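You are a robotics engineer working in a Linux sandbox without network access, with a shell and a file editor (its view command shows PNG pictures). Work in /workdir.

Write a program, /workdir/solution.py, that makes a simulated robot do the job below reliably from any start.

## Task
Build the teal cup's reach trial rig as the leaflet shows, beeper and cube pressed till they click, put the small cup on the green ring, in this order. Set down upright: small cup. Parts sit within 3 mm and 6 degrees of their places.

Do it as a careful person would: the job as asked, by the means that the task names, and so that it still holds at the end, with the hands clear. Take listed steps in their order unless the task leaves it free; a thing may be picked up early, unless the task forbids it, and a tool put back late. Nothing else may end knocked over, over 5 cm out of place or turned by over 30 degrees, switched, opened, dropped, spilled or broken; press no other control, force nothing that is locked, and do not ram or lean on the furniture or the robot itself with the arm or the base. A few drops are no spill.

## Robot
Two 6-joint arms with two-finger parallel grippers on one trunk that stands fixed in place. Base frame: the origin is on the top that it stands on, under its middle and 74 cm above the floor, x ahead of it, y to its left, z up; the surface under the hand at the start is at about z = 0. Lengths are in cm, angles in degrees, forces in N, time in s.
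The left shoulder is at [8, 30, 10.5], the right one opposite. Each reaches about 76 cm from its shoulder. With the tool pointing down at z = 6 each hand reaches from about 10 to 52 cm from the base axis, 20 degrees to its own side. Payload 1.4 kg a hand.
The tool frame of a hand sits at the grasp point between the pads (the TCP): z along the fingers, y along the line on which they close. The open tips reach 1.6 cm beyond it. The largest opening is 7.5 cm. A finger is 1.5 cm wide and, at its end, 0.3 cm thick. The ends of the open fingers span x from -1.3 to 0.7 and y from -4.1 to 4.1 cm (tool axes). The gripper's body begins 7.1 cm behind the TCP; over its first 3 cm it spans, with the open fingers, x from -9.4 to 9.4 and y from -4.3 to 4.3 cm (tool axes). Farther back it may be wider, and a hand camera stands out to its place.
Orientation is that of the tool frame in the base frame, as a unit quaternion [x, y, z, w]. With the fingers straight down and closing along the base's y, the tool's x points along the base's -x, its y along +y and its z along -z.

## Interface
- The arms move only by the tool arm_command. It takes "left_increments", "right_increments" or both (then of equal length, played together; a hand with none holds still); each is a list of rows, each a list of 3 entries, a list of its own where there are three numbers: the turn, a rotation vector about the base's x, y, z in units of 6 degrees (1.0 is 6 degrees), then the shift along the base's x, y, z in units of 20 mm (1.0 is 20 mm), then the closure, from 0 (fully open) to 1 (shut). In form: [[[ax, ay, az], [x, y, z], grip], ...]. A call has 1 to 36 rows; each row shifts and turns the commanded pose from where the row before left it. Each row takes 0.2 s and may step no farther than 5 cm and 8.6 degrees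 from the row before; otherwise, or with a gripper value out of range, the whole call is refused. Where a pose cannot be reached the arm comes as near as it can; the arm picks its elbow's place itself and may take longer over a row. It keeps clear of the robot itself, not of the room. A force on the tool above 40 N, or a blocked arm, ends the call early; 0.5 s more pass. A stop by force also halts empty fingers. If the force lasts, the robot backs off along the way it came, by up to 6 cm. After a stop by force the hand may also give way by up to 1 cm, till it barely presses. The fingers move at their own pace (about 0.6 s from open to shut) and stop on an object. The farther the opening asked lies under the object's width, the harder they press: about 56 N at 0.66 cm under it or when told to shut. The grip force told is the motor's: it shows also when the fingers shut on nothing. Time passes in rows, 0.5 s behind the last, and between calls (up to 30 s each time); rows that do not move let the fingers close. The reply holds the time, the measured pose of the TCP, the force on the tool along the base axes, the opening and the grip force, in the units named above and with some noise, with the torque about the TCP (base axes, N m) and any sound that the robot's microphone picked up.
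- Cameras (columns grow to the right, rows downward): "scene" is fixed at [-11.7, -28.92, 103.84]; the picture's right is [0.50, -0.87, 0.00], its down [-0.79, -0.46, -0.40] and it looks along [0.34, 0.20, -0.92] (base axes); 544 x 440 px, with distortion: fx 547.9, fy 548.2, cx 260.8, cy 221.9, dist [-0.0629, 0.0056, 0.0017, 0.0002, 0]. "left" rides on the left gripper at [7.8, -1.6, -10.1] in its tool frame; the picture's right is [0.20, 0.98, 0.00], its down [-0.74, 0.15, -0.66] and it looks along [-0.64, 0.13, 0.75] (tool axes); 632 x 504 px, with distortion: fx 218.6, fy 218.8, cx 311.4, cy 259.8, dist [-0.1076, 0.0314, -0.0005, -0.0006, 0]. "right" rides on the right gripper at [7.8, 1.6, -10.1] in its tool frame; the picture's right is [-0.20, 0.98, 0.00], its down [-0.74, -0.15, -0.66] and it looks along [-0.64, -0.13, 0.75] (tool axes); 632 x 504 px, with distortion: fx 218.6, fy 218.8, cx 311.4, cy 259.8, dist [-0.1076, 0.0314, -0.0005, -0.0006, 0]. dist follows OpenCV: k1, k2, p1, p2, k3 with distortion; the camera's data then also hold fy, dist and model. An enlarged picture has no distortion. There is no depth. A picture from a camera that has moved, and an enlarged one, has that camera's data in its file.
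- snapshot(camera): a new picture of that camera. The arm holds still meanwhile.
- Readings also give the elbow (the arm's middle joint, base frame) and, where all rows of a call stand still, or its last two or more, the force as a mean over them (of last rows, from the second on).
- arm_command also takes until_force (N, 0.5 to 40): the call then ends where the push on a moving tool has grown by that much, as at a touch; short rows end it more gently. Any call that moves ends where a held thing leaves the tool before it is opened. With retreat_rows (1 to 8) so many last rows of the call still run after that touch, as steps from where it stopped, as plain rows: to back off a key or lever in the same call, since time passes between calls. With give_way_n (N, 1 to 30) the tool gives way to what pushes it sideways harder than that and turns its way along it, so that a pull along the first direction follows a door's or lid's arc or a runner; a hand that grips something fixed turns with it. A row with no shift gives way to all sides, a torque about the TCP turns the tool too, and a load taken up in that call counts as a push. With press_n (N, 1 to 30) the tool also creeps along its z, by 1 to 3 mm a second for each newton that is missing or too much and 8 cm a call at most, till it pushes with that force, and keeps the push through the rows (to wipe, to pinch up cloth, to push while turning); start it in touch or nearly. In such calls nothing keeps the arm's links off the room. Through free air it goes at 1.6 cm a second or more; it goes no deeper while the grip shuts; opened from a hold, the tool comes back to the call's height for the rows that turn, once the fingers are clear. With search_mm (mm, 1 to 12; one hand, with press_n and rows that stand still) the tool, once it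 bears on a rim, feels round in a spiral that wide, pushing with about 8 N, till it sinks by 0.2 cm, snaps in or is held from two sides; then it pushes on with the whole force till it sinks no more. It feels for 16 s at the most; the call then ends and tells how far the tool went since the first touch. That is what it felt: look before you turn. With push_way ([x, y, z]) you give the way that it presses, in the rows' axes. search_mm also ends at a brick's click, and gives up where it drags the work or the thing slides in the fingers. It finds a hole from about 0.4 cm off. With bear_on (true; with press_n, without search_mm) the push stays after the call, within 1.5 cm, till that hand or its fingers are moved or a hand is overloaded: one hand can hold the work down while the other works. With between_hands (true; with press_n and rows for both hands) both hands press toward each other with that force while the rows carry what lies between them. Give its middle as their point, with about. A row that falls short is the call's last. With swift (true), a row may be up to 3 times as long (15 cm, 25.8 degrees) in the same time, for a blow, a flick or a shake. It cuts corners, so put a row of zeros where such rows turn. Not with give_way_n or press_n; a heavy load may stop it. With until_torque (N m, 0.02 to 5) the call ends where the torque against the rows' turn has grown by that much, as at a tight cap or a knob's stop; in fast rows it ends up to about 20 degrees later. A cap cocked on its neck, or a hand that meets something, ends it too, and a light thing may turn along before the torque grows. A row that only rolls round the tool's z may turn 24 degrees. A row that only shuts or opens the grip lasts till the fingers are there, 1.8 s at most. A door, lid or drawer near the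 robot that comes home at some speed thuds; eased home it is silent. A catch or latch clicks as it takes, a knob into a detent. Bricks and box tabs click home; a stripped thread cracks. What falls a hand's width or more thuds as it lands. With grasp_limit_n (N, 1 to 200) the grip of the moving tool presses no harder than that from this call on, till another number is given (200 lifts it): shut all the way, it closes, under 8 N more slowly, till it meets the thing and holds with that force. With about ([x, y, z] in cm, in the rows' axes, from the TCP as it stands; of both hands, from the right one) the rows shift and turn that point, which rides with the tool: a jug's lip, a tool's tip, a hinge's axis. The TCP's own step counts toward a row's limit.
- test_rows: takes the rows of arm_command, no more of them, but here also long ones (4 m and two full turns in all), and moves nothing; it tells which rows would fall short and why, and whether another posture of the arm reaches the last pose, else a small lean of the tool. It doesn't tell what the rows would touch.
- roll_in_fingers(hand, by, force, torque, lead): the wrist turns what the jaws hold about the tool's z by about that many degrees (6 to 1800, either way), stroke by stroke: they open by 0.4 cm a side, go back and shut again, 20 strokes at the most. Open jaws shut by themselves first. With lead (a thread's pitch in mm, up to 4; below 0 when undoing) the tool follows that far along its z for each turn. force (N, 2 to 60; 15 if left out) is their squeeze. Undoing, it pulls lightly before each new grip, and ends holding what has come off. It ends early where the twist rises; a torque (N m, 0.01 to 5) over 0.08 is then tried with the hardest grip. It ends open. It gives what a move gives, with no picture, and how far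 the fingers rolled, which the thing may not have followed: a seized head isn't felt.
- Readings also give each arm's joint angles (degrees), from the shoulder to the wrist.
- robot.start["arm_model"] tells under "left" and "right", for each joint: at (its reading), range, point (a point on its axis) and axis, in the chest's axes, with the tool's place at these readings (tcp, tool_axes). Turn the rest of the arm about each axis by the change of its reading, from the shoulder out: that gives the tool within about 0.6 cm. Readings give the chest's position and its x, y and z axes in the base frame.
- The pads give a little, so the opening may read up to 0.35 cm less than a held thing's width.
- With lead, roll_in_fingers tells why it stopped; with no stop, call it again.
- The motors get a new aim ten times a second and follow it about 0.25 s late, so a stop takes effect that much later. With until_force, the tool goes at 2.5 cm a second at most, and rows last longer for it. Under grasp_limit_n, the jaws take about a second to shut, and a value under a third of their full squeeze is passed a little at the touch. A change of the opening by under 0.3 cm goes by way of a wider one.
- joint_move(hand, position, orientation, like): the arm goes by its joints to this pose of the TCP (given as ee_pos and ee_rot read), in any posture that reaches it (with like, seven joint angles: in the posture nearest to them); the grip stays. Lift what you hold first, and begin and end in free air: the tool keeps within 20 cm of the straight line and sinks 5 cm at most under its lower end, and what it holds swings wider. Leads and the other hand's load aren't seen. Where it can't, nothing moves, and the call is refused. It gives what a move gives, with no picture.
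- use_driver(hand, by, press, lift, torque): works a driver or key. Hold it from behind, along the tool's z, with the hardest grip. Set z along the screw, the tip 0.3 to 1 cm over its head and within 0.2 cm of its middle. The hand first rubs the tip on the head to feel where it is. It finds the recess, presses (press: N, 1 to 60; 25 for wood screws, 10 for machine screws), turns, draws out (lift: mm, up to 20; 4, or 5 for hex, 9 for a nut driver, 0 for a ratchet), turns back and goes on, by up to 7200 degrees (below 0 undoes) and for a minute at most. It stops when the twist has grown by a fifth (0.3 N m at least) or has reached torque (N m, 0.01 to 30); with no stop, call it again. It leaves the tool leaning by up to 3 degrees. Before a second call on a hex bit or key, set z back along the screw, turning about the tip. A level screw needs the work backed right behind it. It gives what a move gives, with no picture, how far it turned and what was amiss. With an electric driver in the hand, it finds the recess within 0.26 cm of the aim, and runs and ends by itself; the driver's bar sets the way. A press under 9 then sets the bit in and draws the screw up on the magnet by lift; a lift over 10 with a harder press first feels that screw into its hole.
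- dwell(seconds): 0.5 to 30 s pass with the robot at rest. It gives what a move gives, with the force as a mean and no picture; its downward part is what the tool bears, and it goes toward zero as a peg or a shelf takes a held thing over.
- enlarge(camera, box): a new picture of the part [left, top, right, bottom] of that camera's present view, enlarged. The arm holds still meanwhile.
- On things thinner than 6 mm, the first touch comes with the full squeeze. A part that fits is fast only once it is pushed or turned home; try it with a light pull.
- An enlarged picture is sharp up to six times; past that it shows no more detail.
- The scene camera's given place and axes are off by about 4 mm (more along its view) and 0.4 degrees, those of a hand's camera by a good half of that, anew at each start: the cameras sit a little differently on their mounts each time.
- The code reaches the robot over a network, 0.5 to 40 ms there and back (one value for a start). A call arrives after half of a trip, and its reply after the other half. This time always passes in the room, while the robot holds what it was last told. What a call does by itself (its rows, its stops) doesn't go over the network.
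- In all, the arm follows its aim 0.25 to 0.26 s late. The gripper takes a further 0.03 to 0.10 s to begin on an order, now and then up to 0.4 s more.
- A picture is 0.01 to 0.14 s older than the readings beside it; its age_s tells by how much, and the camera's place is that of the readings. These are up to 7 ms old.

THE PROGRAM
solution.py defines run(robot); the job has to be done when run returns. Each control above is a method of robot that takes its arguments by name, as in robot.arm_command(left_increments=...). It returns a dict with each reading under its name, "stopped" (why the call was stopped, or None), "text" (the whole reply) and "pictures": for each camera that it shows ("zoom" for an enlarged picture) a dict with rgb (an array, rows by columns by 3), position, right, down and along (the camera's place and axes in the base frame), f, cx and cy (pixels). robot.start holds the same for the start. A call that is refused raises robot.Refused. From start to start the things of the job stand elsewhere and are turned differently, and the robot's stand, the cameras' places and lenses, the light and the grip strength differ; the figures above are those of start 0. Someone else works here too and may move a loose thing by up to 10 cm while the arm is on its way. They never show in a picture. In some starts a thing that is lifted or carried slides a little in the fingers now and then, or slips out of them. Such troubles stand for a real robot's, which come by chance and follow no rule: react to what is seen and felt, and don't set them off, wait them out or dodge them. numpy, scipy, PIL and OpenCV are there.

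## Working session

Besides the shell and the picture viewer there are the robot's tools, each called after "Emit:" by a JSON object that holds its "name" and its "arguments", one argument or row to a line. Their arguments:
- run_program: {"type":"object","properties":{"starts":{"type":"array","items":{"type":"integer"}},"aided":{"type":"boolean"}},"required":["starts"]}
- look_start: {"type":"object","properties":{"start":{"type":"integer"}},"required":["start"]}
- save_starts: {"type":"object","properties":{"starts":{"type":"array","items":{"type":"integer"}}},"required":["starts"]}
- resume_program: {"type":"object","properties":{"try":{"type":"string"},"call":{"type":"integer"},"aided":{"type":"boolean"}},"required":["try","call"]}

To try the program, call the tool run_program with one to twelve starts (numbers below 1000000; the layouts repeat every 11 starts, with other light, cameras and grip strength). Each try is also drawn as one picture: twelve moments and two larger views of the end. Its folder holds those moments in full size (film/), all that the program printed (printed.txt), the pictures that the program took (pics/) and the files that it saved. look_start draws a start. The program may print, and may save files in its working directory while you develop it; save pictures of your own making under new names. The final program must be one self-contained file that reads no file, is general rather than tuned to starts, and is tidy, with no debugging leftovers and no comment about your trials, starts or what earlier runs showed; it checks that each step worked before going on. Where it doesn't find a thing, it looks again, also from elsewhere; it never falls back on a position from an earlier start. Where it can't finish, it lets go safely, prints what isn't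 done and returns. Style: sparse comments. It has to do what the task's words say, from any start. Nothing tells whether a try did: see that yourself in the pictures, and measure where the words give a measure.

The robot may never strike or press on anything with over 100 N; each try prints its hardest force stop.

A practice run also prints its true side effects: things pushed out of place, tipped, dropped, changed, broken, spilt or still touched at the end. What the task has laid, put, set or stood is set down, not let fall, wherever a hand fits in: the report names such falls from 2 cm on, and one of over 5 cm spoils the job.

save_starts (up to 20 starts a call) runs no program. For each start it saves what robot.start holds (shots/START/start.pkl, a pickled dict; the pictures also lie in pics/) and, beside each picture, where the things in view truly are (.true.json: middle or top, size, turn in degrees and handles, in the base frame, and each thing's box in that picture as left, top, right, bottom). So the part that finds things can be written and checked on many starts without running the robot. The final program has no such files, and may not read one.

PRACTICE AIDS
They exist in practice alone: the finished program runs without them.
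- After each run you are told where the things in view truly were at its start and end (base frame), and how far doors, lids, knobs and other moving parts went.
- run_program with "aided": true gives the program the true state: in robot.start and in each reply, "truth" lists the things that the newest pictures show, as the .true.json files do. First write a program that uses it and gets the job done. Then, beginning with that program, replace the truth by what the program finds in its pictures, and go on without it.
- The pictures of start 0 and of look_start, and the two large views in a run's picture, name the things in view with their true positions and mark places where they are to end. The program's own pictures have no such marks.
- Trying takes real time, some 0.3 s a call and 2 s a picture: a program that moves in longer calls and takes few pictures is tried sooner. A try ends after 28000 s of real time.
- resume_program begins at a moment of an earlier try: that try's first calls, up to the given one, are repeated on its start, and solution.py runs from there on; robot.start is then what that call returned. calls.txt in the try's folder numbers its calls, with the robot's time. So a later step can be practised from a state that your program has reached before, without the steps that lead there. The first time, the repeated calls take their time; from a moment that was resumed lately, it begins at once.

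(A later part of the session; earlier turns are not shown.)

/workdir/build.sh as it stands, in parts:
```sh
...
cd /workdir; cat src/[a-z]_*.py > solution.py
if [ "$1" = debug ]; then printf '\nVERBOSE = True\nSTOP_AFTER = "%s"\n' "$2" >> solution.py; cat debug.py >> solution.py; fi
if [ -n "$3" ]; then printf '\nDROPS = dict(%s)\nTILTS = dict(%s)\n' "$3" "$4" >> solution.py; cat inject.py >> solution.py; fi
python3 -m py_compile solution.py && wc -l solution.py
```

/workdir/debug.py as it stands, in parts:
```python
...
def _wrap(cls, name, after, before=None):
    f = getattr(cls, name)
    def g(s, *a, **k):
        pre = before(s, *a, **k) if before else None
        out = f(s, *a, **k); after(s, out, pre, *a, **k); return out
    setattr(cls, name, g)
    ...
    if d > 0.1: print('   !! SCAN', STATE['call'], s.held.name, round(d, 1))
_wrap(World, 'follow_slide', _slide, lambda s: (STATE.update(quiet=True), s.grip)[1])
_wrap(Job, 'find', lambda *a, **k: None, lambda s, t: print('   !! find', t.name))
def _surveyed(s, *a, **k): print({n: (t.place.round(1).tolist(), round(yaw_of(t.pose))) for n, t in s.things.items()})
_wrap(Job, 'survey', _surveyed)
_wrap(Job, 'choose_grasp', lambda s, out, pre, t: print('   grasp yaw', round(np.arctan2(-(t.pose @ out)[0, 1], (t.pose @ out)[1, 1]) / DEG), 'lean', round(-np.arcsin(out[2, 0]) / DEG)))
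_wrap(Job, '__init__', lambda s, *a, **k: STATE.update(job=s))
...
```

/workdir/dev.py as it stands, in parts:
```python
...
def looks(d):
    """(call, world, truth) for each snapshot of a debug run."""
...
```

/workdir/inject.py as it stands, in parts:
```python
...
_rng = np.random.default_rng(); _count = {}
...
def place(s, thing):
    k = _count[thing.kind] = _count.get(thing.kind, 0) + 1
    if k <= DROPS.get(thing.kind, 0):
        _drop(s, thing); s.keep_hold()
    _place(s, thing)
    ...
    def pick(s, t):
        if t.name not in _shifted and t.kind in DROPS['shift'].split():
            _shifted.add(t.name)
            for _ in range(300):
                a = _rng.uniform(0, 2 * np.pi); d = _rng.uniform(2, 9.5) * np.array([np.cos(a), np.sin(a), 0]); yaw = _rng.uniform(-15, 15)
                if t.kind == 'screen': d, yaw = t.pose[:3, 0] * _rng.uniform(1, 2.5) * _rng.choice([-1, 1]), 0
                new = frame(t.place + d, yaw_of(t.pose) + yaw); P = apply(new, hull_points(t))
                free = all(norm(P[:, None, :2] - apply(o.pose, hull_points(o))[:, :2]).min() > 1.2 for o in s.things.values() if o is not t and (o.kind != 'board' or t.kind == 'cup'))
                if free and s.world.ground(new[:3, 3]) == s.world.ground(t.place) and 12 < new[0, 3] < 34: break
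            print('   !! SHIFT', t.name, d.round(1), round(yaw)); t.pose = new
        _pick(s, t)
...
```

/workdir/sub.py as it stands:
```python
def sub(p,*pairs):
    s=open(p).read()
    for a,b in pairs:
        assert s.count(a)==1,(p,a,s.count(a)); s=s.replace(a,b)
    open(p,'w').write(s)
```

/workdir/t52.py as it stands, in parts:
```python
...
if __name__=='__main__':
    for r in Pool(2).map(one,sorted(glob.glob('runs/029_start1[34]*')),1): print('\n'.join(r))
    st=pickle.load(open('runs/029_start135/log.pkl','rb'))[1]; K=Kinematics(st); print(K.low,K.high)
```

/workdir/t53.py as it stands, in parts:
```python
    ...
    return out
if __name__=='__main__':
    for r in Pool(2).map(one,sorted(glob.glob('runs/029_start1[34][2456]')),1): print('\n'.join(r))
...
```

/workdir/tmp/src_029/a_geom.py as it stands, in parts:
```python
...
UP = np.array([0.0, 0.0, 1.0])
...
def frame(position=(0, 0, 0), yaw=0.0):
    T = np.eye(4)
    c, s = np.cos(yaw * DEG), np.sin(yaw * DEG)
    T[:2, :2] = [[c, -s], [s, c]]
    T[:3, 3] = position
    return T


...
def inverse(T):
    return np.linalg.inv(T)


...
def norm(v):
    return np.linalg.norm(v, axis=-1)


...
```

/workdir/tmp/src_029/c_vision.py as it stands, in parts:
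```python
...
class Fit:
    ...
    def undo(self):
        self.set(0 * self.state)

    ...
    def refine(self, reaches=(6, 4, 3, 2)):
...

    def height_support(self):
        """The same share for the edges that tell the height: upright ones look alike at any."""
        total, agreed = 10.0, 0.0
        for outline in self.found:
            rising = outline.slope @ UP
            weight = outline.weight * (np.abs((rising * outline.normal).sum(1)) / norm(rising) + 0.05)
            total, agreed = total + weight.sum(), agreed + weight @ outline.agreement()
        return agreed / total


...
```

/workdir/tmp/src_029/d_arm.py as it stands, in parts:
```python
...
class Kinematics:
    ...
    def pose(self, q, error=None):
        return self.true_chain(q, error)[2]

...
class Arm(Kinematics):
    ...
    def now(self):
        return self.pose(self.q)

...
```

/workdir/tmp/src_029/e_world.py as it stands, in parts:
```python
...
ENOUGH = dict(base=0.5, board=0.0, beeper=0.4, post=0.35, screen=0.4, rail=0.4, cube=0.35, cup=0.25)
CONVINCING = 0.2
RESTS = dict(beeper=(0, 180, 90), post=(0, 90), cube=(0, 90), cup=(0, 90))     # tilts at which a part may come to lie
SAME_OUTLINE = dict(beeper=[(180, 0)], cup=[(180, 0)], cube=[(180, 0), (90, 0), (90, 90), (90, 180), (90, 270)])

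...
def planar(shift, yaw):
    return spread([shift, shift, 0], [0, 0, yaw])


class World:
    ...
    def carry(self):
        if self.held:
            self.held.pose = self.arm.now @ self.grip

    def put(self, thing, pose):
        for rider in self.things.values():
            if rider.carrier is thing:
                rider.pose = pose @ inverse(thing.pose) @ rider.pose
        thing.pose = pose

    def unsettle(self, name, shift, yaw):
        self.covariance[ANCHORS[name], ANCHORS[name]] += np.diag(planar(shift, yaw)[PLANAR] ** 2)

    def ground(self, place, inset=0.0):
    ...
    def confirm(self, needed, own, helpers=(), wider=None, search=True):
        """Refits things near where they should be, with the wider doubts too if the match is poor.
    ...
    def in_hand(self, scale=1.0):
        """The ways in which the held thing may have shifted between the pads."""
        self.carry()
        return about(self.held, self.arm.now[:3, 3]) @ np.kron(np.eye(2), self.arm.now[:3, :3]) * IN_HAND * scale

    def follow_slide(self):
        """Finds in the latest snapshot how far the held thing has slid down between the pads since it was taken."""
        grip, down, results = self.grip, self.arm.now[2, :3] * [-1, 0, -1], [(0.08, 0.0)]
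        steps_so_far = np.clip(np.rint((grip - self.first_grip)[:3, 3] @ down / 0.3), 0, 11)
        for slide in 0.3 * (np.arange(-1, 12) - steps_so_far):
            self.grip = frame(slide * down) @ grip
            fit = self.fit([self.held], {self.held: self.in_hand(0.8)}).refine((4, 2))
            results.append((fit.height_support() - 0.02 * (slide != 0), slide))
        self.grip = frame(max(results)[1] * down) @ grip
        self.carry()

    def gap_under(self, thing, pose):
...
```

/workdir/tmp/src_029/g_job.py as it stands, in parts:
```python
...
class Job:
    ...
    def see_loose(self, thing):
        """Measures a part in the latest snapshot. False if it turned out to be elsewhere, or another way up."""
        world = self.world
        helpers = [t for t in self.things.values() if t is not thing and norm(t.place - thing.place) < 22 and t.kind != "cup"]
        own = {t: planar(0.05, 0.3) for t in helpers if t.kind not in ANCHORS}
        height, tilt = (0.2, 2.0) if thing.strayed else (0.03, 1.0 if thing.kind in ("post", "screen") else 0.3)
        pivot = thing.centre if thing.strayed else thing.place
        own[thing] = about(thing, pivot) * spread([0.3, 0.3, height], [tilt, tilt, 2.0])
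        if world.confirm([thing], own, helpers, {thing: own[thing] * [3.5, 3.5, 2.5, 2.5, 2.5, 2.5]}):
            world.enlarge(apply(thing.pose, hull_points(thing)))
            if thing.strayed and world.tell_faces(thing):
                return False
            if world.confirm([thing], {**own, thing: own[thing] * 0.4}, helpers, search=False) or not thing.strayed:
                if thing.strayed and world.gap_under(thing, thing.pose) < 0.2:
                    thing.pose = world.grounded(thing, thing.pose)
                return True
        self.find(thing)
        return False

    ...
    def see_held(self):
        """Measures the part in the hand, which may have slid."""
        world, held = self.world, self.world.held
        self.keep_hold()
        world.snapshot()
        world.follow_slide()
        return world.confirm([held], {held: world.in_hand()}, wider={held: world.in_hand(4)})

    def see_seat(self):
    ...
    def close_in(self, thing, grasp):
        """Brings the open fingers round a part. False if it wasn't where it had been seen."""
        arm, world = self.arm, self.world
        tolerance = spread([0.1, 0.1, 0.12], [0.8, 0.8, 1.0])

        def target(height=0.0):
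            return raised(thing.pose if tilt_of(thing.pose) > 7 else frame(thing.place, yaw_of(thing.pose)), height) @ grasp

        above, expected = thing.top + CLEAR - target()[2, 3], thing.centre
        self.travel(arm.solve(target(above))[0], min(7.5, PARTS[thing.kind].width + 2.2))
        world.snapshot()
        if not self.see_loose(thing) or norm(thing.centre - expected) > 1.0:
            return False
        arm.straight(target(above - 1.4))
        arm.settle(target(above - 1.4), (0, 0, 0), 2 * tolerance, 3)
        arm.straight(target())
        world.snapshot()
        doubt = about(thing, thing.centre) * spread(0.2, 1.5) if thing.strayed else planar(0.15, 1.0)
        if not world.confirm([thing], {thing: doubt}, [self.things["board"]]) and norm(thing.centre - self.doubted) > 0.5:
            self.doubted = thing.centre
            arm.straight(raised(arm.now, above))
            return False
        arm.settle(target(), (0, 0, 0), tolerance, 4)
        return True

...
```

View /workdir/tmp/m.png

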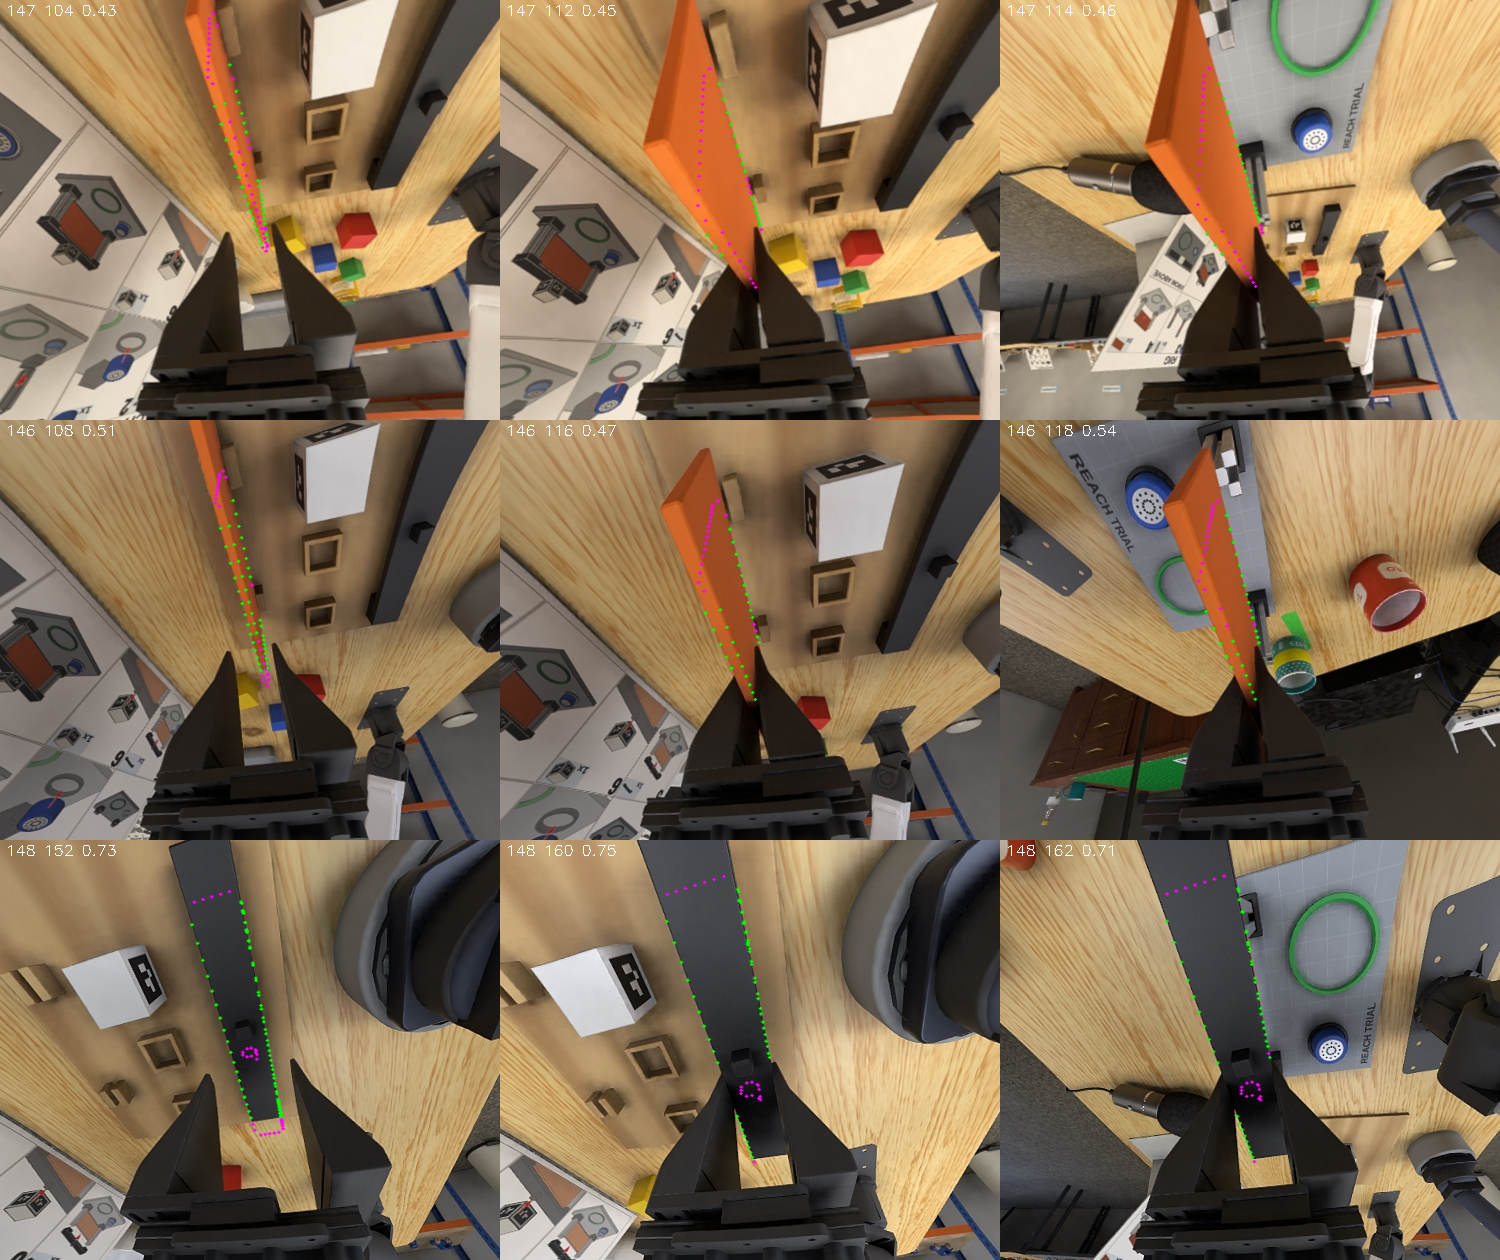

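```bash
cd /workdir && python3 - <<'EOF'
from sub import sub
sub('src/c_vision.py',
('''    def height_support(self):
        """The same share for the edges that tell the height: upright ones look alike at any."""
        total, agreed = 10.0, 0.0
        for outline in self.found:
            rising = outline.slope @ UP
            weight = outline.weight * (np.abs((rising * outline.normal).sum(1)) / norm(rising) + 0.05)
''','''    def support_along(self, way):
        """That share for the edges that tell a place along some way: those that run with it look alike at any."""
        total, agreed = 10.0, 0.0
        for outline in self.found:
            motion = outline.slope @ way
            weight = outline.weight * (np.abs((motion * outline.normal).sum(1)) / norm(motion) + 0.05)
'''))
sub('src/e_world.py',
('''        thing.pose = pose

    def unsettle''','''        thing.pose = pose
        if thing is self.held:
            self.grip = inverse(self.arm.now) @ pose

    def unsettle'''),
('''    def follow_slide(self):
        """Finds in the latest snapshot how far the held thing has slid down between the pads since it was taken."""
        grip, down, results = self.grip, self.arm.now[2, :3] * [-1, 0, -1], [(0.08, 0.0)]
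        steps_so_far = np.clip(np.rint((grip - self.first_grip)[:3, 3] @ down / 0.3), 0, 11)
        for slide in 0.3 * (np.arange(-1, 12) - steps_so_far):
            self.grip = frame(slide * down) @ grip
            fit = self.fit([self.held], {self.held: self.in_hand(0.8)}).refine((4, 2))
            results.append((fit.height_support() - 0.02 * (slide != 0), slide))
        self.grip = frame(max(results)[1] * down) @ grip
        self.carry()
''','''    def scan(self, thing, way, shifts):
        """Shifts a thing along a way to where the pictures show its ends best, and tells how well they do."""
        self.carry()
        start, results = thing.pose, [(0.08, 0.0)]
        for shift in shifts:
            self.put(thing, frame(shift * way) @ start)
            fit = self.fit([thing], {thing: self.in_hand(0.8) if thing is self.held else planar(0.12, 0.5)}).refine((4, 2))
            results.append((fit.support_along(way) - 0.02 * (shift != 0), shift))
            fit.undo()
        share, shift = max(results)
        self.put(thing, frame(shift * way) @ start)
        return share

    def follow_slide(self):
        """Finds how far the held thing has slid down between the pads since it was taken."""
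        down = self.arm.now[2, :3] * [-1, 0, -1]
        steps_so_far = np.clip(np.rint((self.grip - self.first_grip)[:3, 3] @ down / 0.3), 0, 11)
        self.scan(self.held, self.arm.now[:3, :3] @ down, 0.3 * (np.arange(-1, 12) - steps_so_far))
'''))
EOF
cat > t55.py <<'EOF'
# scan along the length of screen and rail
from dev import *
from multiprocessing import Pool
OFF=0.3*np.arange(-20,21)
def one(d):
    out=[]; L=list(looks(d))
    for n in ('screen','rail'):
        i=[k for k,l in enumerate(L) if l[1]['held']==n][0]
        for tag,k in (('hover',i-2),('near',i-1),('lift',i),('seat',i+2)):
            c,s,make,truth=L[k]; w=make(); w.carry(); t=w.things[n]
            if not w.held:
                helpers=[u for u in w.things.values() if u is not t and norm(u.place-t.place)<22 and u.kind!='cup']
                w.confirm([t],{t:planar(0.3,2)},helpers)
            start=t.pose; way=start[:3,0]*np.sign(start[:3,0]@w.arm.now[:3,0]); r=[]
            for o in OFF:
                w.put(t,frame(o*way)@start)
                f=w.fit([t],{t:w.in_hand(0.8) if w.held else planar(0.12,0.5)}).refine((4,2)); r.append(f.support_along(way)); f.undo()
            out.append((d[-3:],n,tag,np.array(r)))
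    return out
if __name__=='__main__':
    R=sum(Pool(2).map(one,sorted(glob.glob('runs/029_start1[34]*')),1),[]); pickle.dump(R,open('tmp/t55.pkl','wb'))
    for n in ('screen','rail'):
        for tag in ('hover','near','lift','seat'):
            A=np.array([r[3] for r in R if r[1:3]==(n,tag)]); far=np.abs(OFF)>0.7
            print(n,tag,'true',(A[:,20]*100).astype(int),'far',(A[:,far].max(1)*100).astype(int))
EOF
time OMP_NUM_THREADS=1 python3 t55.py
```

```text
screen hover true [47 39 45 34 48 27 36 30 38 43 15] far [14 10 13 14 13 10 15 10 11 14 13]
screen near true [54 47 52 49 55 52 46 42 45 52 40] far [17 15 14 17 17 13 13 18 13 20 20]
screen lift true [43 41 43 40 46 46 44 41 42 43 38] far [ 9  8  9 11 10  8 11 10  8 11 10]
screen seat true [47 43 45 44 48 47 47 44 45 45 44] far [13 11 13 12 13 14 11 12 12 14 13]
rail hover true [58 75 59 74 59 60 56 71 68 61 74] far [14 17 14 14 15 16 14 18 16 18 18]
rail near true [52 66 50 64 53 56 49 63 60 78 77] far [24 21 20 16 18 19 23 20 19 19 19]
rail lift true [52 60 49 72 49 54 53 62 56 79 76] far [20 14  9 26 12 16 23 13 14 14 13]
rail seat true [52 53 46 63 49 51 53 55 59 80 64] far [19 10  8 10 11 16 23 11 12 10 12]
real	2m35.195s
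user	4m46.501s
sys	0m1.376s
```

```bash
cd /workdir && python3 - <<'EOF'
from sub import sub
sub('src/e_world.py',
('''    def scan(self, thing, way, shifts):
        """Shifts a thing along a way to where the pictures show its ends best, and tells how well they do."""
        self.carry()
        start, results = thing.pose, [(0.08, 0.0)]
        for shift in shifts:
''','''    def scan(self, thing, way, steps, least):
        """Shifts a thing along a way to where the pictures show its ends best. False if they show too little anywhere."""
        self.carry()
        start, results = thing.pose, [(least, 0.0)]
        for shift in SCAN_STEP * np.array(steps):
'''),
('''        return share

    def follow_slide''','''        return share > least

    def find_ends(self, thing, reach):
        """Corrects the place of a long, level thing along its length."""
        size, count = thing.high - thing.low, int(reach / SCAN_STEP)
        way = thing.pose[:3, size.argmax()]
        if size.max() < 10 or abs(way[2]) > 0.5:
            return True
        return self.scan(thing, way, [0], 0.28) or self.scan(thing, way, range(-count, count + 1), 0.26)

    def follow_slide'''),
('''@ down / 0.3), 0, 11)
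        self.scan(self.held, self.arm.now[:3, :3] @ down, 0.3 * (np.arange(-1, 12) - steps_so_far))
''','''@ down / SCAN_STEP), 0, 11)
        self.scan(self.held, self.arm.now[:3, :3] @ down, np.arange(-1, 12) - steps_so_far, 0.08)
'''),
('''CONVINCING = 0.2
''','''CONVINCING = 0.2
SCAN_STEP = 0.3
'''))
sub('src/g_job.py',
('''2.5, 2.5, 2.5, 2.5]}):
''','''2.5, 2.5, 2.5, 2.5]}):
            world.find_ends(thing, 10)
'''),
('''        world.follow_slide()
''','''        world.follow_slide()
        world.find_ends(held, 3)
'''),
('''        if not world.confirm([thing], {thing: doubt}, [self.things["board"]]) and norm(thing.centre - self.doubted) > 0.5:
            self.doubted = thing.centre
''','''        clear = world.confirm([thing], {thing: doubt}, [self.things["board"]]) and world.find_ends(thing, 0)
        if not clear and norm(thing.centre - self.doubted) > 0.5:
            self.doubted, thing.strayed = thing.centre, True
'''))
sub('debug.py',('''_wrap(World, 'follow_slide', _slide, lambda s: (STATE.update(quiet=True), s.grip)[1])''','''_wrap(World, 'follow_slide', _slide, lambda s: (STATE.update(quiet=True), s.grip)[1])
def _ends(s, out, pre, t, reach):
    STATE['quiet'] = False; d = norm(t.place - pre)
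    if d > 0.1 or not out: print('   !! ENDS', STATE['call'], t.name, reach, out, round(d, 1))
_wrap(World, 'find_ends', _ends, lambda s, t, r: (STATE.update(quiet=True), s.carry(), t.place.copy())[2])'''))
sub('inject.py',("_rng.uniform(1, 2.5) * _rng.choice([-1, 1]), 0","_rng.uniform(1, 4) * _rng.choice([-1, 1]), 0\n                if t.kind == 'rail': d, yaw = t.pose[:3, 0] * _rng.uniform(1, 9) * _rng.choice([-1, 1]) + t.pose[:3, 1] * _rng.normal(), yaw / 4"))
EOF
./build.sh debug none "shift='rail screen'"
```

```text
2006 solution.py
```

Emit:
{"name": "run_program", "arguments": {
  "starts": [146,147,148,152,153,154],
  "aided": true
}}

```text
start 146: the program ran to its end; ended at 379 s after 215 calls; force stops 0; side effects: none; picture: runs/031_start146/film.png
truly, at the start (base frame, cm): trial base middle [22.6, -44.6, 1.8], turned -107.0 degrees; slotted post middle [21.5, -2.6, 6.3], turned -90.0 degrees; slotted post middle [21.5, -9.1, 6.3], turned -90.0 degrees; orange screen middle [27.9, -11.1, 4.6], turned -90.0 degrees; top rail middle [14.4, -10.1, 2.3], turned -90.0 degrees; marker cube middle [21.4, -14.6, 2.6], turned -90.0 degrees; blue beeper middle [21.4, -21.1, 2.0], turned -90.0 degrees; small cup middle [25.6, -67.4, 4.1], turned -95.0 degrees; green ring top [19.0, -47.7, 1.4], turned -107.0 degrees; foam windscreen middle [42.0, -31.7, 3.7], turned -26.0 degrees; microphone middle [47.5, -34.4, 2.8], turned -26.0 degrees; microphone mute button middle [50.6, -36.0, 4.3], slid to -0.0 (shut 0.0, open 0.2); cereal bowl middle [52.0, 27.0, 3.4], turned -90.0 degrees; blue wooden block middle [28.0, 20.0, 2.0], turned -93.0 degrees; green wooden block middle [22.0, 30.0, 2.0], turned -59.0 degrees; yellow corn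 tub middle [23.0, 42.0, 2.8], turned -60.0 degrees
truly, at the end (base frame, cm): trial base middle [22.6, -44.6, 1.8], turned -107.0 degrees; slotted post middle [30.2, -38.5, 6.9], turned -107.0 degrees; slotted post middle [25.4, -53.9, 6.9], turned -107.0 degrees; orange screen middle [27.8, -46.1, 7.4], turned 73.0 degrees; top rail middle [27.8, -46.2, 12.9], turned -107.0 degrees; marker cube middle [27.8, -46.2, 15.0], turned 73.0 degrees; blue beeper middle [22.5, -38.3, 2.6], turned -155.0 degrees; small cup middle [19.1, -47.6, 5.5], turned -86.0 degrees; green ring top [19.0, -47.7, 1.4], turned -107.0 degrees; yellow corn tub middle [23.0, 42.0, 2.8], turned -60.0 degrees; grey tray middle [47.0, 53.0, 1.8], turned 0.0 degrees; green wooden block middle [22.0, 30.0, 2.0], turned -59.0 degrees; cereal bowl middle [52.0, 27.0, 3.4], turned -90.0 degrees; foam windscreen middle [42.0, -31.7, 3.7], turned -26.0 degrees; blue wooden block middle [28.0, 20.0, 2.0], turned -93.0 degrees; red tomato tub middle [41.3, -59.5, 4.1], turned 25.0 degrees
truly, parts that move: microphone mute button slides from 0 (shut) to 2 (open) mm: -0 at the start, -0 to -0 on the way, -0 at the end
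OK    !! SHIFT screen [-0.1  1.4 -0. ] 0
   !! ENDS 128 screen 3 False 0.0
   !! SHIFT rail [-0.1  4.6  0. ] 1
   !! ENDS 134 rail 10 True 4.8

start 147: the program ran to its end; ended at 409 s after 232 calls; force stops 0; side effects: none; picture: runs/031_start147/film.png
truly, at the start (base frame, cm): trial base middle [24.1, -19.8, 1.8], turned -93.0 degrees; slotted post middle [27.6, 19.6, 6.3], turned -97.0 degrees; slotted post middle [26.8, 13.2, 6.3], turned -97.0 degrees; orange screen middle [33.0, 10.4, 4.6], turned -97.0 degrees; top rail middle [19.7, 13.1, 2.3], turned -97.0 degrees; marker cube middle [26.1, 7.7, 2.6], turned -97.0 degrees; blue beeper middle [25.3, 1.3, 2.0], turned -97.0 degrees; small cup middle [28.2, -44.7, 4.1], turned -133.0 degrees; yellow wooden block middle [33.0, 29.0, 2.0], turned -76.0 degrees; blue wooden block middle [28.0, 40.0, 2.0], turned -93.0 degrees; trial rig leaflet middle [53.0, 16.5, 13.3], turned -90.0 degrees; red tomato tub middle [45.2, -44.9, 4.1], turned -36.0 degrees; microphone mute button middle [50.6, -16.0, 4.3], slid to -0.0 (shut 0.0, open 0.2); red wooden block middle [23.0, 32.0, 2.0], turned -110.0 degrees; microphone middle [47.5, -14.4, 2.8], turned -26.0 degrees; foam windscreen middle [42.0, -11.7, 3.7], turned -26.0 degrees
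truly, at the end (base frame, cm): trial base middle [24.1, -19.8, 1.8], turned -93.0 degrees; slotted post middle [30.1, -12.1, 6.9], turned 177.0 degrees; slotted post middle [29.1, -28.1, 6.9], turned -93.0 degrees; orange screen middle [29.6, -20.2, 7.4], turned -93.0 degrees; top rail middle [29.6, -20.1, 12.9], turned -93.0 degrees; marker cube middle [29.6, -20.1, 15.0], turned -93.0 degrees; blue beeper middle [22.5, -13.6, 2.6], turned -110.0 degrees; small cup middle [21.6, -23.7, 5.5], turned -86.0 degrees; green ring top [21.4, -23.6, 1.4], turned -93.0 degrees; blue wooden block middle [28.0, 40.0, 2.0], turned -93.0 degrees; green wooden block middle [22.0, 50.0, 2.0], turned -59.0 degrees; yellow corn tub middle [23.0, 62.0, 2.8], turned -60.0 degrees; cereal bowl middle [52.0, 47.0, 3.4], turned -90.0 degrees; red wooden block middle [23.0, 32.0, 2.0], turned -110.0 degrees; yellow wooden block middle [33.0, 29.0, 2.0], turned -76.0 degrees; foam windscreen middle [42.0, -11.7, 3.7], turned -26.0 degrees
truly, parts that move: microphone mute button slides from 0 (shut) to 2 (open) mm: -0 at the start, -0 to -0 on the way, -0 at the end
OK    !! SHIFT screen [ 0.5  3.8 -0. ] 0
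   !! find screen
   !! EXAM 102 screen [33.5 10.2  4.6] 0 False true ([33.0, 10.4, 4.6], -97.0, 0)
   !! ENDS 131 screen 3 False 0.0
   !! SHIFT rail [ 1.   8.7 -0. ] 1
   !! ENDS 137 rail 10 True 8.1

start 148: the program ran to its end; ended at 415 s after 234 calls; force stops 0; side effects: none; picture: runs/031_start148/film.png
truly, at the start (base frame, cm): trial base middle [21.8, -34.9, 1.8], turned -94.0 degrees; slotted post middle [20.3, 7.8, 6.3], turned -98.0 degrees; slotted post middle [19.4, 1.4, 6.3], turned -98.0 degrees; orange screen middle [25.5, -1.6, 4.6], turned -98.0 degrees; top rail middle [12.3, 1.4, 2.3], turned -98.0 degrees; marker cube middle [18.6, -4.1, 2.6], turned -98.0 degrees; blue beeper middle [17.6, -10.5, 2.0], turned -98.0 degrees; small cup middle [25.4, -57.1, 4.1], turned -130.0 degrees; green ring top [19.0, -38.7, 1.4], turned -94.0 degrees; foam windscreen middle [42.0, -21.7, 3.7], turned -26.0 degrees; microphone middle [47.5, -24.4, 2.8], turned -26.0 degrees; microphone mute button middle [50.6, -26.0, 4.3], slid to -0.0 (shut 0.0, open 0.2); blue wooden block middle [28.0, 30.0, 2.0], turned -93.0 degrees; yellow wooden block middle [33.0, 19.0, 2.0], turned -76.0 degrees; cereal bowl middle [52.0, 37.0, 3.4], turned -90.0 degrees; red wooden block middle [23.0, 22.0, 2.0], turned -110.0 degrees
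truly, at the end (base frame, cm): trial base middle [21.8, -34.9, 1.8], turned -94.0 degrees; slotted post middle [27.8, -27.3, 6.9], turned -94.0 degrees; slotted post middle [26.6, -43.3, 6.9], turned 176.0 degrees; orange screen middle [27.2, -35.3, 7.4], turned 86.0 degrees; top rail middle [27.2, -35.3, 12.9], turned -94.0 degrees; marker cube middle [27.2, -35.3, 15.0], turned 86.0 degrees; blue beeper middle [20.2, -28.8, 2.6], turned -123.0 degrees; small cup middle [18.9, -38.7, 5.5], turned -109.0 degrees; green ring top [19.0, -38.7, 1.4], turned -94.0 degrees; yellow corn tub middle [23.0, 52.0, 2.8], turned -60.0 degrees; green wooden block middle [22.0, 40.0, 2.0], turned -59.0 degrees; blue wooden block middle [28.0, 30.0, 2.0], turned -93.0 degrees; cereal bowl middle [52.0, 37.0, 3.4], turned -90.0 degrees; grey tray middle [47.0, 63.0, 1.8], turned 0.0 degrees; red wooden block middle [23.0, 22.0, 2.0], turned -110.0 degrees; yellow wooden block middle [33.0, 19.0, 2.0], turned -76.0 degrees
truly, parts that move: microphone mute button slides from 0 (shut) to 2 (open) mm: -0 at the start, -0 to -0 on the way, -0 at the end
OK    !! SHIFT screen [ 0.2  1.  -0. ] 0
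   !! ENDS 117 screen 3 True 1.8
   !! ENDS 121 screen 3 True 1.8
   !! ENDS 139 screen 3 False 0.0
   !! SHIFT rail [-0.5 -7.8  0. ] 1
   !! ENDS 145 rail 10 True 7.8

start 152: the program ran to its end; ended at 424 s after 237 calls; force stops 0; side effects: none; picture: runs/031_start152/film.png
truly, at the start (base frame, cm): trial base middle [24.5, -39.9, 1.8], turned -84.0 degrees; slotted post middle [17.6, -1.1, 6.3], turned -91.0 degrees; slotted post middle [17.6, -7.6, 6.3], turned -91.0 degrees; orange screen middle [24.0, -9.6, 4.6], turned -91.0 degrees; top rail middle [10.6, -8.5, 2.3], turned -91.0 degrees; marker cube middle [17.5, -13.1, 2.6], turned -91.0 degrees; blue beeper middle [17.4, -19.6, 2.0], turned -91.0 degrees; small cup middle [26.8, -61.4, 4.1], turned -115.0 degrees; green ring top [22.4, -44.1, 1.4], turned -84.0 degrees; foam windscreen middle [42.0, -31.7, 3.7], turned -26.0 degrees; microphone middle [47.5, -34.4, 2.8], turned -26.0 degrees; microphone mute button middle [50.6, -36.0, 4.3], slid to -0.0 (shut 0.0, open 0.2); cereal bowl middle [52.0, 27.0, 3.4], turned -90.0 degrees; blue wooden block middle [28.0, 20.0, 2.0], turned -93.0 degrees; green wooden block middle [22.0, 30.0, 2.0], turned -59.0 degrees; yellow corn tub middle [23.0, 42.0, 2.8], turned -60.0 degrees
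truly, at the end (base frame, cm): trial base middle [24.5, -39.9, 1.8], turned -84.0 degrees; slotted post middle [29.1, -31.4, 6.9], turned -84.0 degrees; slotted post middle [30.8, -47.3, 6.9], turned -84.0 degrees; orange screen middle [29.9, -39.3, 7.4], turned 96.0 degrees; top rail middle [29.9, -39.4, 12.9], turned -84.0 degrees; marker cube middle [29.9, -39.4, 15.0], turned 96.0 degrees; blue beeper middle [21.9, -34.1, 2.6], turned -177.0 degrees; small cup middle [22.5, -44.2, 5.5], turned -95.0 degrees; green ring top [22.4, -44.1, 1.4], turned -84.0 degrees; cereal bowl middle [52.0, 27.0, 3.4], turned -90.0 degrees; blue wooden block middle [28.0, 20.0, 2.0], turned -93.0 degrees; green wooden block middle [22.0, 30.0, 2.0], turned -59.0 degrees; yellow corn tub middle [23.0, 42.0, 2.8], turned -60.0 degrees; yellow wooden block middle [33.0, 9.0, 2.0], turned -76.0 degrees; red wooden block middle [23.0, 12.0, 2.0], turned -110.0 degrees; grey tray middle [47.0, 53.0, 1.8], turned 0.0 degrees
truly, parts that move: microphone mute button slides from 0 (shut) to 2 (open) mm: -0 at the start, -0 to -0 on the way, -0 at the end
OK Setback: the beeper is not home.
   !! find beeper
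   !! EXAM 25 beeper [ 21.8 -33.6   3.1] 18 True true ([21.5, -34.0, 3.1], -151.0, 18)
   !! SHIFT screen [-0.1 -3.2  0. ] 0
   !! find screen
   !! EXAM 113 screen [24.8 -9.3  4.6] 0 False true ([24.0, -9.6, 4.6], -91.0, 0)
   !! ENDS 140 screen 3 False 0.0
   !! SHIFT rail [1.1 6.  0. ] 1
   !! ENDS 146 rail 10 True 6.0

start 153: the program ran to its end; ended at 403 s after 223 calls; force stops 0; side effects: none; picture: runs/031_start153/film.png
truly, at the start (base frame, cm): trial base middle [23.5, -16.5, 1.8], turned -90.0 degrees; slotted post middle [26.5, 19.6, 6.3], turned -86.0 degrees; slotted post middle [27.1, 13.1, 6.3], turned -86.0 degrees; orange screen middle [33.7, 11.6, 4.6], turned -86.0 degrees; top rail middle [20.2, 11.6, 2.3], turned -86.0 degrees; marker cube middle [27.5, 7.6, 2.6], turned -86.0 degrees; blue beeper middle [28.0, 1.2, 2.0], turned -86.0 degrees; small cup middle [20.2, -44.0, 4.1], turned -144.0 degrees; green ring top [21.0, -20.5, 1.4], turned -90.0 degrees; yellow wooden block middle [33.0, 29.0, 2.0], turned -76.0 degrees; red tomato tub middle [38.0, -38.6, 4.1], turned -19.0 degrees; trial rig leaflet middle [53.4, 16.8, 13.3], turned -90.0 degrees; blue wooden block middle [28.0, 40.0, 2.0], turned -93.0 degrees; microphone mute button middle [50.6, -16.0, 4.3], slid to -0.0 (shut 0.0, open 0.2); microphone middle [47.5, -14.4, 2.8], turned -26.0 degrees; red wooden block middle [23.0, 32.0, 2.0], turned -110.0 degrees
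truly, at the end (base frame, cm): trial base middle [23.5, -16.5, 1.8], turned -90.0 degrees; slotted post middle [29.0, -8.5, 6.9], turned -180.0 degrees; slotted post middle [29.0, -24.5, 6.9], turned -90.0 degrees; orange screen middle [29.0, -16.6, 7.4], turned -90.0 degrees; top rail middle [29.0, -16.5, 12.9], turned -90.0 degrees; marker cube middle [29.0, -16.5, 15.0], turned -90.0 degrees; blue beeper middle [21.5, -10.5, 2.6], turned -91.0 degrees; small cup middle [21.0, -20.5, 5.5], turned -10.0 degrees; green ring top [21.0, -20.5, 1.4], turned -90.0 degrees; blue wooden block middle [28.0, 40.0, 2.0], turned -93.0 degrees; green wooden block middle [22.0, 50.0, 2.0], turned -59.0 degrees; yellow corn tub middle [23.0, 62.0, 2.8], turned -60.0 degrees; cereal bowl middle [52.0, 47.0, 3.4], turned -90.0 degrees; yellow wooden block middle [33.0, 29.0, 2.0], turned -76.0 degrees; red wooden block middle [23.0, 32.0, 2.0], turned -110.0 degrees; foam windscreen middle [42.0, -11.7, 3.7], turned -26.0 degrees
truly, parts that move: microphone mute button slides from 0 (shut) to 2 (open) mm: -0 at the start, -0 to -0 on the way, -0 at the end
OK    !! SHIFT screen [ 0.  -2.8  0. ] 0
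   !! find screen
   !! EXAM 98 screen [36.9 10.2  4.6] 0 False true ([33.7, 11.6, 4.6], -86.0, 0)
   !! ENDS 126 screen 3 False 0.0
   !! SHIFT rail [-0.5  6.  -0. ] -3
   !! find rail
   !! ENDS 134 rail 10 False 0.0
   !! EXAM 135 rail [23.4 15.5  2.3] 0 False true ([20.1, 11.6, 2.3], -86.0, 0)
   !! ENDS 137 rail 10 True 4.5

start 154: the program ran to its end; ended at 472 s after 264 calls; force stops 0; side effects: none; picture: runs/031_start154/film.png
truly, at the start (base frame, cm): trial base middle [25.5, -19.3, 1.8], turned -93.0 degrees; slotted post middle [24.1, 17.8, 6.3], turned -102.0 degrees; slotted post middle [22.8, 11.4, 6.3], turned -102.0 degrees; orange screen middle [28.8, 8.1, 4.6], turned -102.0 degrees; top rail middle [15.8, 11.8, 2.3], turned -102.0 degrees; marker cube middle [21.7, 6.0, 2.6], turned -102.0 degrees; blue beeper middle [20.4, -0.3, 2.0], turned -102.0 degrees; small cup middle [27.1, -42.5, 4.1], turned -129.0 degrees; green ring top [22.8, -23.1, 1.4], turned -93.0 degrees; yellow wooden block middle [33.0, 29.0, 2.0], turned -76.0 degrees; red tomato tub middle [45.9, -42.2, 4.1], turned -41.0 degrees; trial rig leaflet middle [53.0, 16.5, 13.3], turned -90.0 degrees; blue wooden block middle [28.0, 40.0, 2.0], turned -93.0 degrees; microphone mute button middle [50.6, -16.0, 4.3], slid to -0.0 (shut 0.0, open 0.2); microphone middle [47.5, -14.4, 2.8], turned -26.0 degrees; red wooden block middle [23.0, 32.0, 2.0], turned -110.0 degrees
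truly, at the end (base frame, cm): trial base middle [25.5, -19.3, 1.8], turned -93.0 degrees; slotted post middle [31.4, -11.5, 6.9], turned -93.0 degrees; slotted post middle [30.6, -27.6, 6.9], turned -93.0 degrees; orange screen middle [31.0, -19.6, 7.4], turned -93.0 degrees; top rail middle [31.0, -19.6, 12.9], turned -93.0 degrees; marker cube middle [31.0, -19.6, 15.0], turned -93.0 degrees; blue beeper middle [23.8, -13.2, 2.6], turned -123.0 degrees; small cup middle [22.9, -23.1, 5.5], turned -82.0 degrees; green ring top [22.8, -23.1, 1.4], turned -93.0 degrees; blue wooden block middle [28.0, 40.0, 2.0], turned -93.0 degrees; green wooden block middle [22.0, 50.0, 2.0], turned -59.0 degrees; yellow corn tub middle [23.0, 62.0, 2.8], turned -60.0 degrees; cereal bowl middle [52.0, 47.0, 3.4], turned -90.0 degrees; yellow wooden block middle [33.0, 29.0, 2.0], turned -76.0 degrees; red wooden block middle [23.0, 32.0, 2.0], turned -110.0 degrees; foam windscreen middle [42.0, -11.7, 3.7], turned -26.0 degrees
truly, parts that move: microphone mute button slides from 0 (shut) to 2 (open) mm: -0 at the start, -0 to -0 on the way, -0 at the end
OK    !! SLID post 1 [-0.7   0.   -0.04 -0.31 -4.94 -0.22]
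   !! SHIFT screen [ 0.4  2.1 -0. ] 0
   !! ENDS 98 screen 10 False 0.0
   !! EXAM 106 screen [28.2  8.6  4.6] 0 False true ([28.8, 8.1, 4.6], -102.0, 0)
   !! ENDS 133 screen 3 True 0.9
   !! ENDS 138 screen 3 True 0.9
   !! ENDS 153 screen 3 True 0.9
   !! ENDS 158 screen 3 True 0.9
   !! ENDS 174 screen 3 False 0.0
   !! SHIFT rail [0.9 2.3 0. ] 2
   !! ENDS 180 rail 10 True 2.4
```

```bash
cd /workdir && F='s/lead \[[^]]*\]//; s/dcam.*//; s/F \[[^]]*\]//; s/tilt \[/t[/; s/  */ /g'; sed -n '/== place screen/,/placed screen/p' runs/031_start148/debug.txt | sed "$F" | grep -v nudge | cut -c1-150 | head -36; echo; sed -n '/== place beeper/,/find beeper/p' runs/031_start152/debug.txt | sed "$F" | cut -c1-150 | head -40
```

```text
== place screen call 101 t=165.9 cpu=62
 [102] travel at [ 26.45 -35.72 19.84] w 0.39 rel [-0.05 0.07 11.34] t[-10.6 0.69] yaw 0.4
 fit52 [103] v1 screen:0.91/40 
 grip [1.13 0.06 4.84] d [ 0.02 0.03 -0.03 -0.22 0.16 0.05] rel [-0.03 0.18 11.36] t[-10.96 0.6 ] yaw 0.4
 fit53 [103] v1 base:0.89/139 post 1:0.82/22 post 2:0.57/12 beeper:0.91/58 screen:0.93/40 
 grip [1.14 0.07 4.84] d [ 0. 0.01 -0. -0.04 0.02 0.01] rel [-0.09 -0. 11.48] t[-10.59 0.4 ] yaw 0.4
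 fit54 [104] v2 base:0.86/357 post 1:0.77/39 post 2:0.56/34 beeper:0.79/137 screen:0.92/122 
 grip [1.14 0.09 4.86] d [-0. 0.02 0.02 -0.16 -0. -0.05] rel [-0.08 0.01 11.4 ] t[-10.61 0.49] yaw 0.4
 [105] straight at [ 26.77 -35.8 17.76] w 0.39 rel [-0.02 -0.12 9.2 ] t[-5.04 -0.02] yaw 0.3
 fit55 [107] v1 screen:0.98/40 
 grip [1.14 0.09 4.86] d [ 0. -0. -0. -0. 0.04 -0.03] rel [0.01 0.01 9.06] t[-4.9 -0.12] yaw 0.3
 fit56 [107] v1 base:0.90/146 post 1:0.74/20 post 2:0.66/16 beeper:0.93/53 screen:0.98/40 
 grip [1.14 0.09 4.86] d [ 0. -0. 0. -0. 0.01 -0. ] rel [ 0.03 -0.04 9.08] t[-4.78 -0.09] yaw 0.1
 fit57 [108] v2 base:0.87/365 post 1:0.71/50 post 2:0.70/51 beeper:0.78/139 screen:0.93/122 
 grip [1.14 0.1 4.88] d [-0. 0.01 0.02 -0.05 -0.01 -0.02] rel [ 0.07 -0.04 9.02] t[-4.74 -0.01] yaw 0.1
 [111] straight at [ 27.33 -35.82 14.06] w 0.39 rel [0.03 0.01 5.46] t[-0.27 -0.1 ] yaw 0.0
 [112] straight at [ 27.39 -35.81 11.37] w 0.39 rel [0.03 0.05 2.77] t[-0.04 -0.04] yaw 0.0
 [113] straight at [ 27.32 -35.88 8.55] w 0.39 rel [ 0.1 -0.01 -0.05] t[-0.11 -0.01] yaw -0.1
 [114] push at [ 27.31 -35.88 8.54] w 0.39 rel [ 0.1 -0.02 -0.06] t[-0.08 -0. ] yaw -0.1
 [115] push at [ 27.32 -35.83 8.54] w 0.39 rel [ 0.05 -0.01 -0.06] t[-0.1 -0.01] yaw -0.1
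 [116] push at [ 27.3 -35.88 8.55] w 0.39 rel [ 0.1 -0.02 -0.05] t[-0.14 -0.01] yaw -0.1
 !! ENDS 117 screen 3 True 1.8
 fit58 [117] v1 screen:0.69/38 
 grip [2.95 0.08 4.37] d [ 0.07 -0.01 -0.04 0. -0.16 -0.02] rel [-1.76 0.05 -0.05] t[-0.42 0.14] yaw -0.1
 fit59 [117] v1 base:0.85/235 post 1:0.63/113 post 2:0.85/6 beeper:0.76/42 screen:0.51/37 
 grip [2.95 0.08 4.37] d [-0. -0. -0. 0. -0.03 0. ] rel [-1.84 -0.04 0. ] t[-0.17 0.02] yaw -0.0
 fit60 [118] v2 base:0.79/591 post 1:0.58/300 post 2:0.87/13 beeper:0.67/112 screen:0.49/104 
 grip [2.94 0.09 4.39] d [-0. 0.01 0.01 -0.04 -0.05 0.01] rel [-1.83 -0.05 -0.02] t[-0.18 0.07] yaw -0.1
 inserted False
 [119] straight at [ 27.43 -35.94 17.86] w 0.39 rel [-1.78 0.58 9.3 ] t[-5.74 0.76] yaw 0.1
 [120] travel at [ 26.41 -37.73 19.74] w 0.39 rel [ 0.12 0.02 11.21] t[-8.56 1.07] yaw 0.4
 !! ENDS 121 screen 3 True 1.8
 fit61 [121] v1 screen:0.96/40 
 grip [1.14 0.09 4.86] d [-0.07 -0.01 0.01 0.06 0.19 0.05] 
 fit62 [121] v1 base:0.89/126 post 1:0.93/6 post 2:0.53/15 beeper:0.90/58 screen:0.96/40 
 grip [1.14 0.09 4.86] d [-0. -0. 0. 0.01 0.02 0. ] 

== place beeper call 15 t=31.2 cpu=18
 [16] travel at [ 21.92 -33.85 7.01] w 0.0 rel [0.04 0.12 3.15] t[-0.12 0.06] yaw -0.3
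Setback: the beeper has left the fingers.
 !! recover 16
 [17] jaws at [ 21.83 -33.83 6.95] w 5.32 
 [18] straight at [ 21.69 -33.81 10.34] w 5.32 
 fit10 [19] v1 base:0.78/259 beeper:0.44/58 
 fit11 [19] v1 base:0.78/259 beeper:0.50/58 
Setback: the beeper is not home.
 !! recover 19
 [20] straight at [ 21.54 -33.72 13.38] w 5.32 
== pick beeper call 20 t=41.9 cpu=21
 grasp yaw -10 lean 0
 [21] travel at [ 22.07 -33.65 7.42] w 6.07 
 fit12 [22] v1 base:0.74/176 cube:0.85/6 beeper:0.29/67 
 fit13 [22] v1 base:0.74/176 cube:0.73/6 beeper:0.28/67 
 !! find beeper
== place beeper call 35 t=66.9 cpu=34
 [36] travel at [ 22.19 -33.72 6.88] w 3.84 rel [0.07 0.13 3.05] t[-0.35 -0.17] yaw 0.1
 fit31 [37] v1 beeper:0.69/64 
 grip [ 0.2 -0.01 2.44] d [-0.02 -0.01 0.02 -0.01 -0.22 0. ] rel [0.08 0.15 3.06] t[-0.51 -0.02] yaw 0.1
 fit32 [37] v1 base:0.77/202 beeper:0.69/64 
 grip [ 0.2 -0.01 2.44] d [-0. -0. 0. -0. -0.05 0. ] rel [-0.07 0.06 3.02] t[-0.59 0.01] yaw 0.2
 fit33 [38] v2 base:0.63/445 beeper:0.52/232 
 grip [ 0.16 -0.01 2.47] d [-0.04 0.01 0.02 -0.05 0.37 0.01] rel [-0.05 0.05 2.97] t[-0.55 -0.1 ] yaw 0.3
 [39] straight at [ 22.03 -33.59 4.83] w 3.84 rel [-0.03 0. 0.97] t[ 0.05 -0.09] yaw 0.2
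 fit34 [40] v1 beeper:0.65/64 
 grip [ 0.2 -0.01 2.45] d [ 0.04 -0.01 -0.02 0. -0.16 0. ] rel [-0.03 -0.01 0.99] t[-0.03 -0.02] yaw 0.1
 fit35 [40] v1 base:0.77/195 beeper:0.65/64 
 grip [ 0.2 -0.01 2.45] d [ 0. -0. -0. -0. -0.04 0. ] rel [-0.02 -0.03 0.99] t[-0.03 -0.09] yaw 0.0
 fit36 [41] v2 base:0.61/391 beeper:0.48/231 
 grip [0.18 0.01 2.44] d [-0.02 0.02 -0. -0.07 0.34 0.01] rel [-0.01 -0.03 0.98] t[ 0.05 -0.42] yaw 0.0
 [42] nudge at [ 22.01 -33.65 4.64] w 3.84 rel [ 0.01 -0.06 0.8 ] t[ 0.56 -0.34] yaw -2.2
 [43] nudge at [ 22.04 -33.6 4.69] w 3.84 rel [-0.05 -0.01 0.84] t[ 0.37 -0.38] yaw -2.4
 !! 44 arm_command None ['heard: snap']
 [44] nudge at [ 22.08 -33.67 3.91] w 3.84 rel [0.04 0.04 0.07] t[-0.13 -0.06] yaw -1.9
 [45] push at [ 22.04 -33.65 3.87] w 3.84 rel [ 0.03 -0. 0.03] t[0. 0.15] yaw -1.9
 [46] push at [ 22.05 -33.67 3.87] w 3.84 rel [ 0.05 -0. 0.03] t[0.07 0.17] yaw -2.0
 [47] push at [ 22.05 -33.65 3.88] w 3.84 rel [0.04 0. 0.04] t[0.02 0.25] yaw -2.0
 inserted True
```

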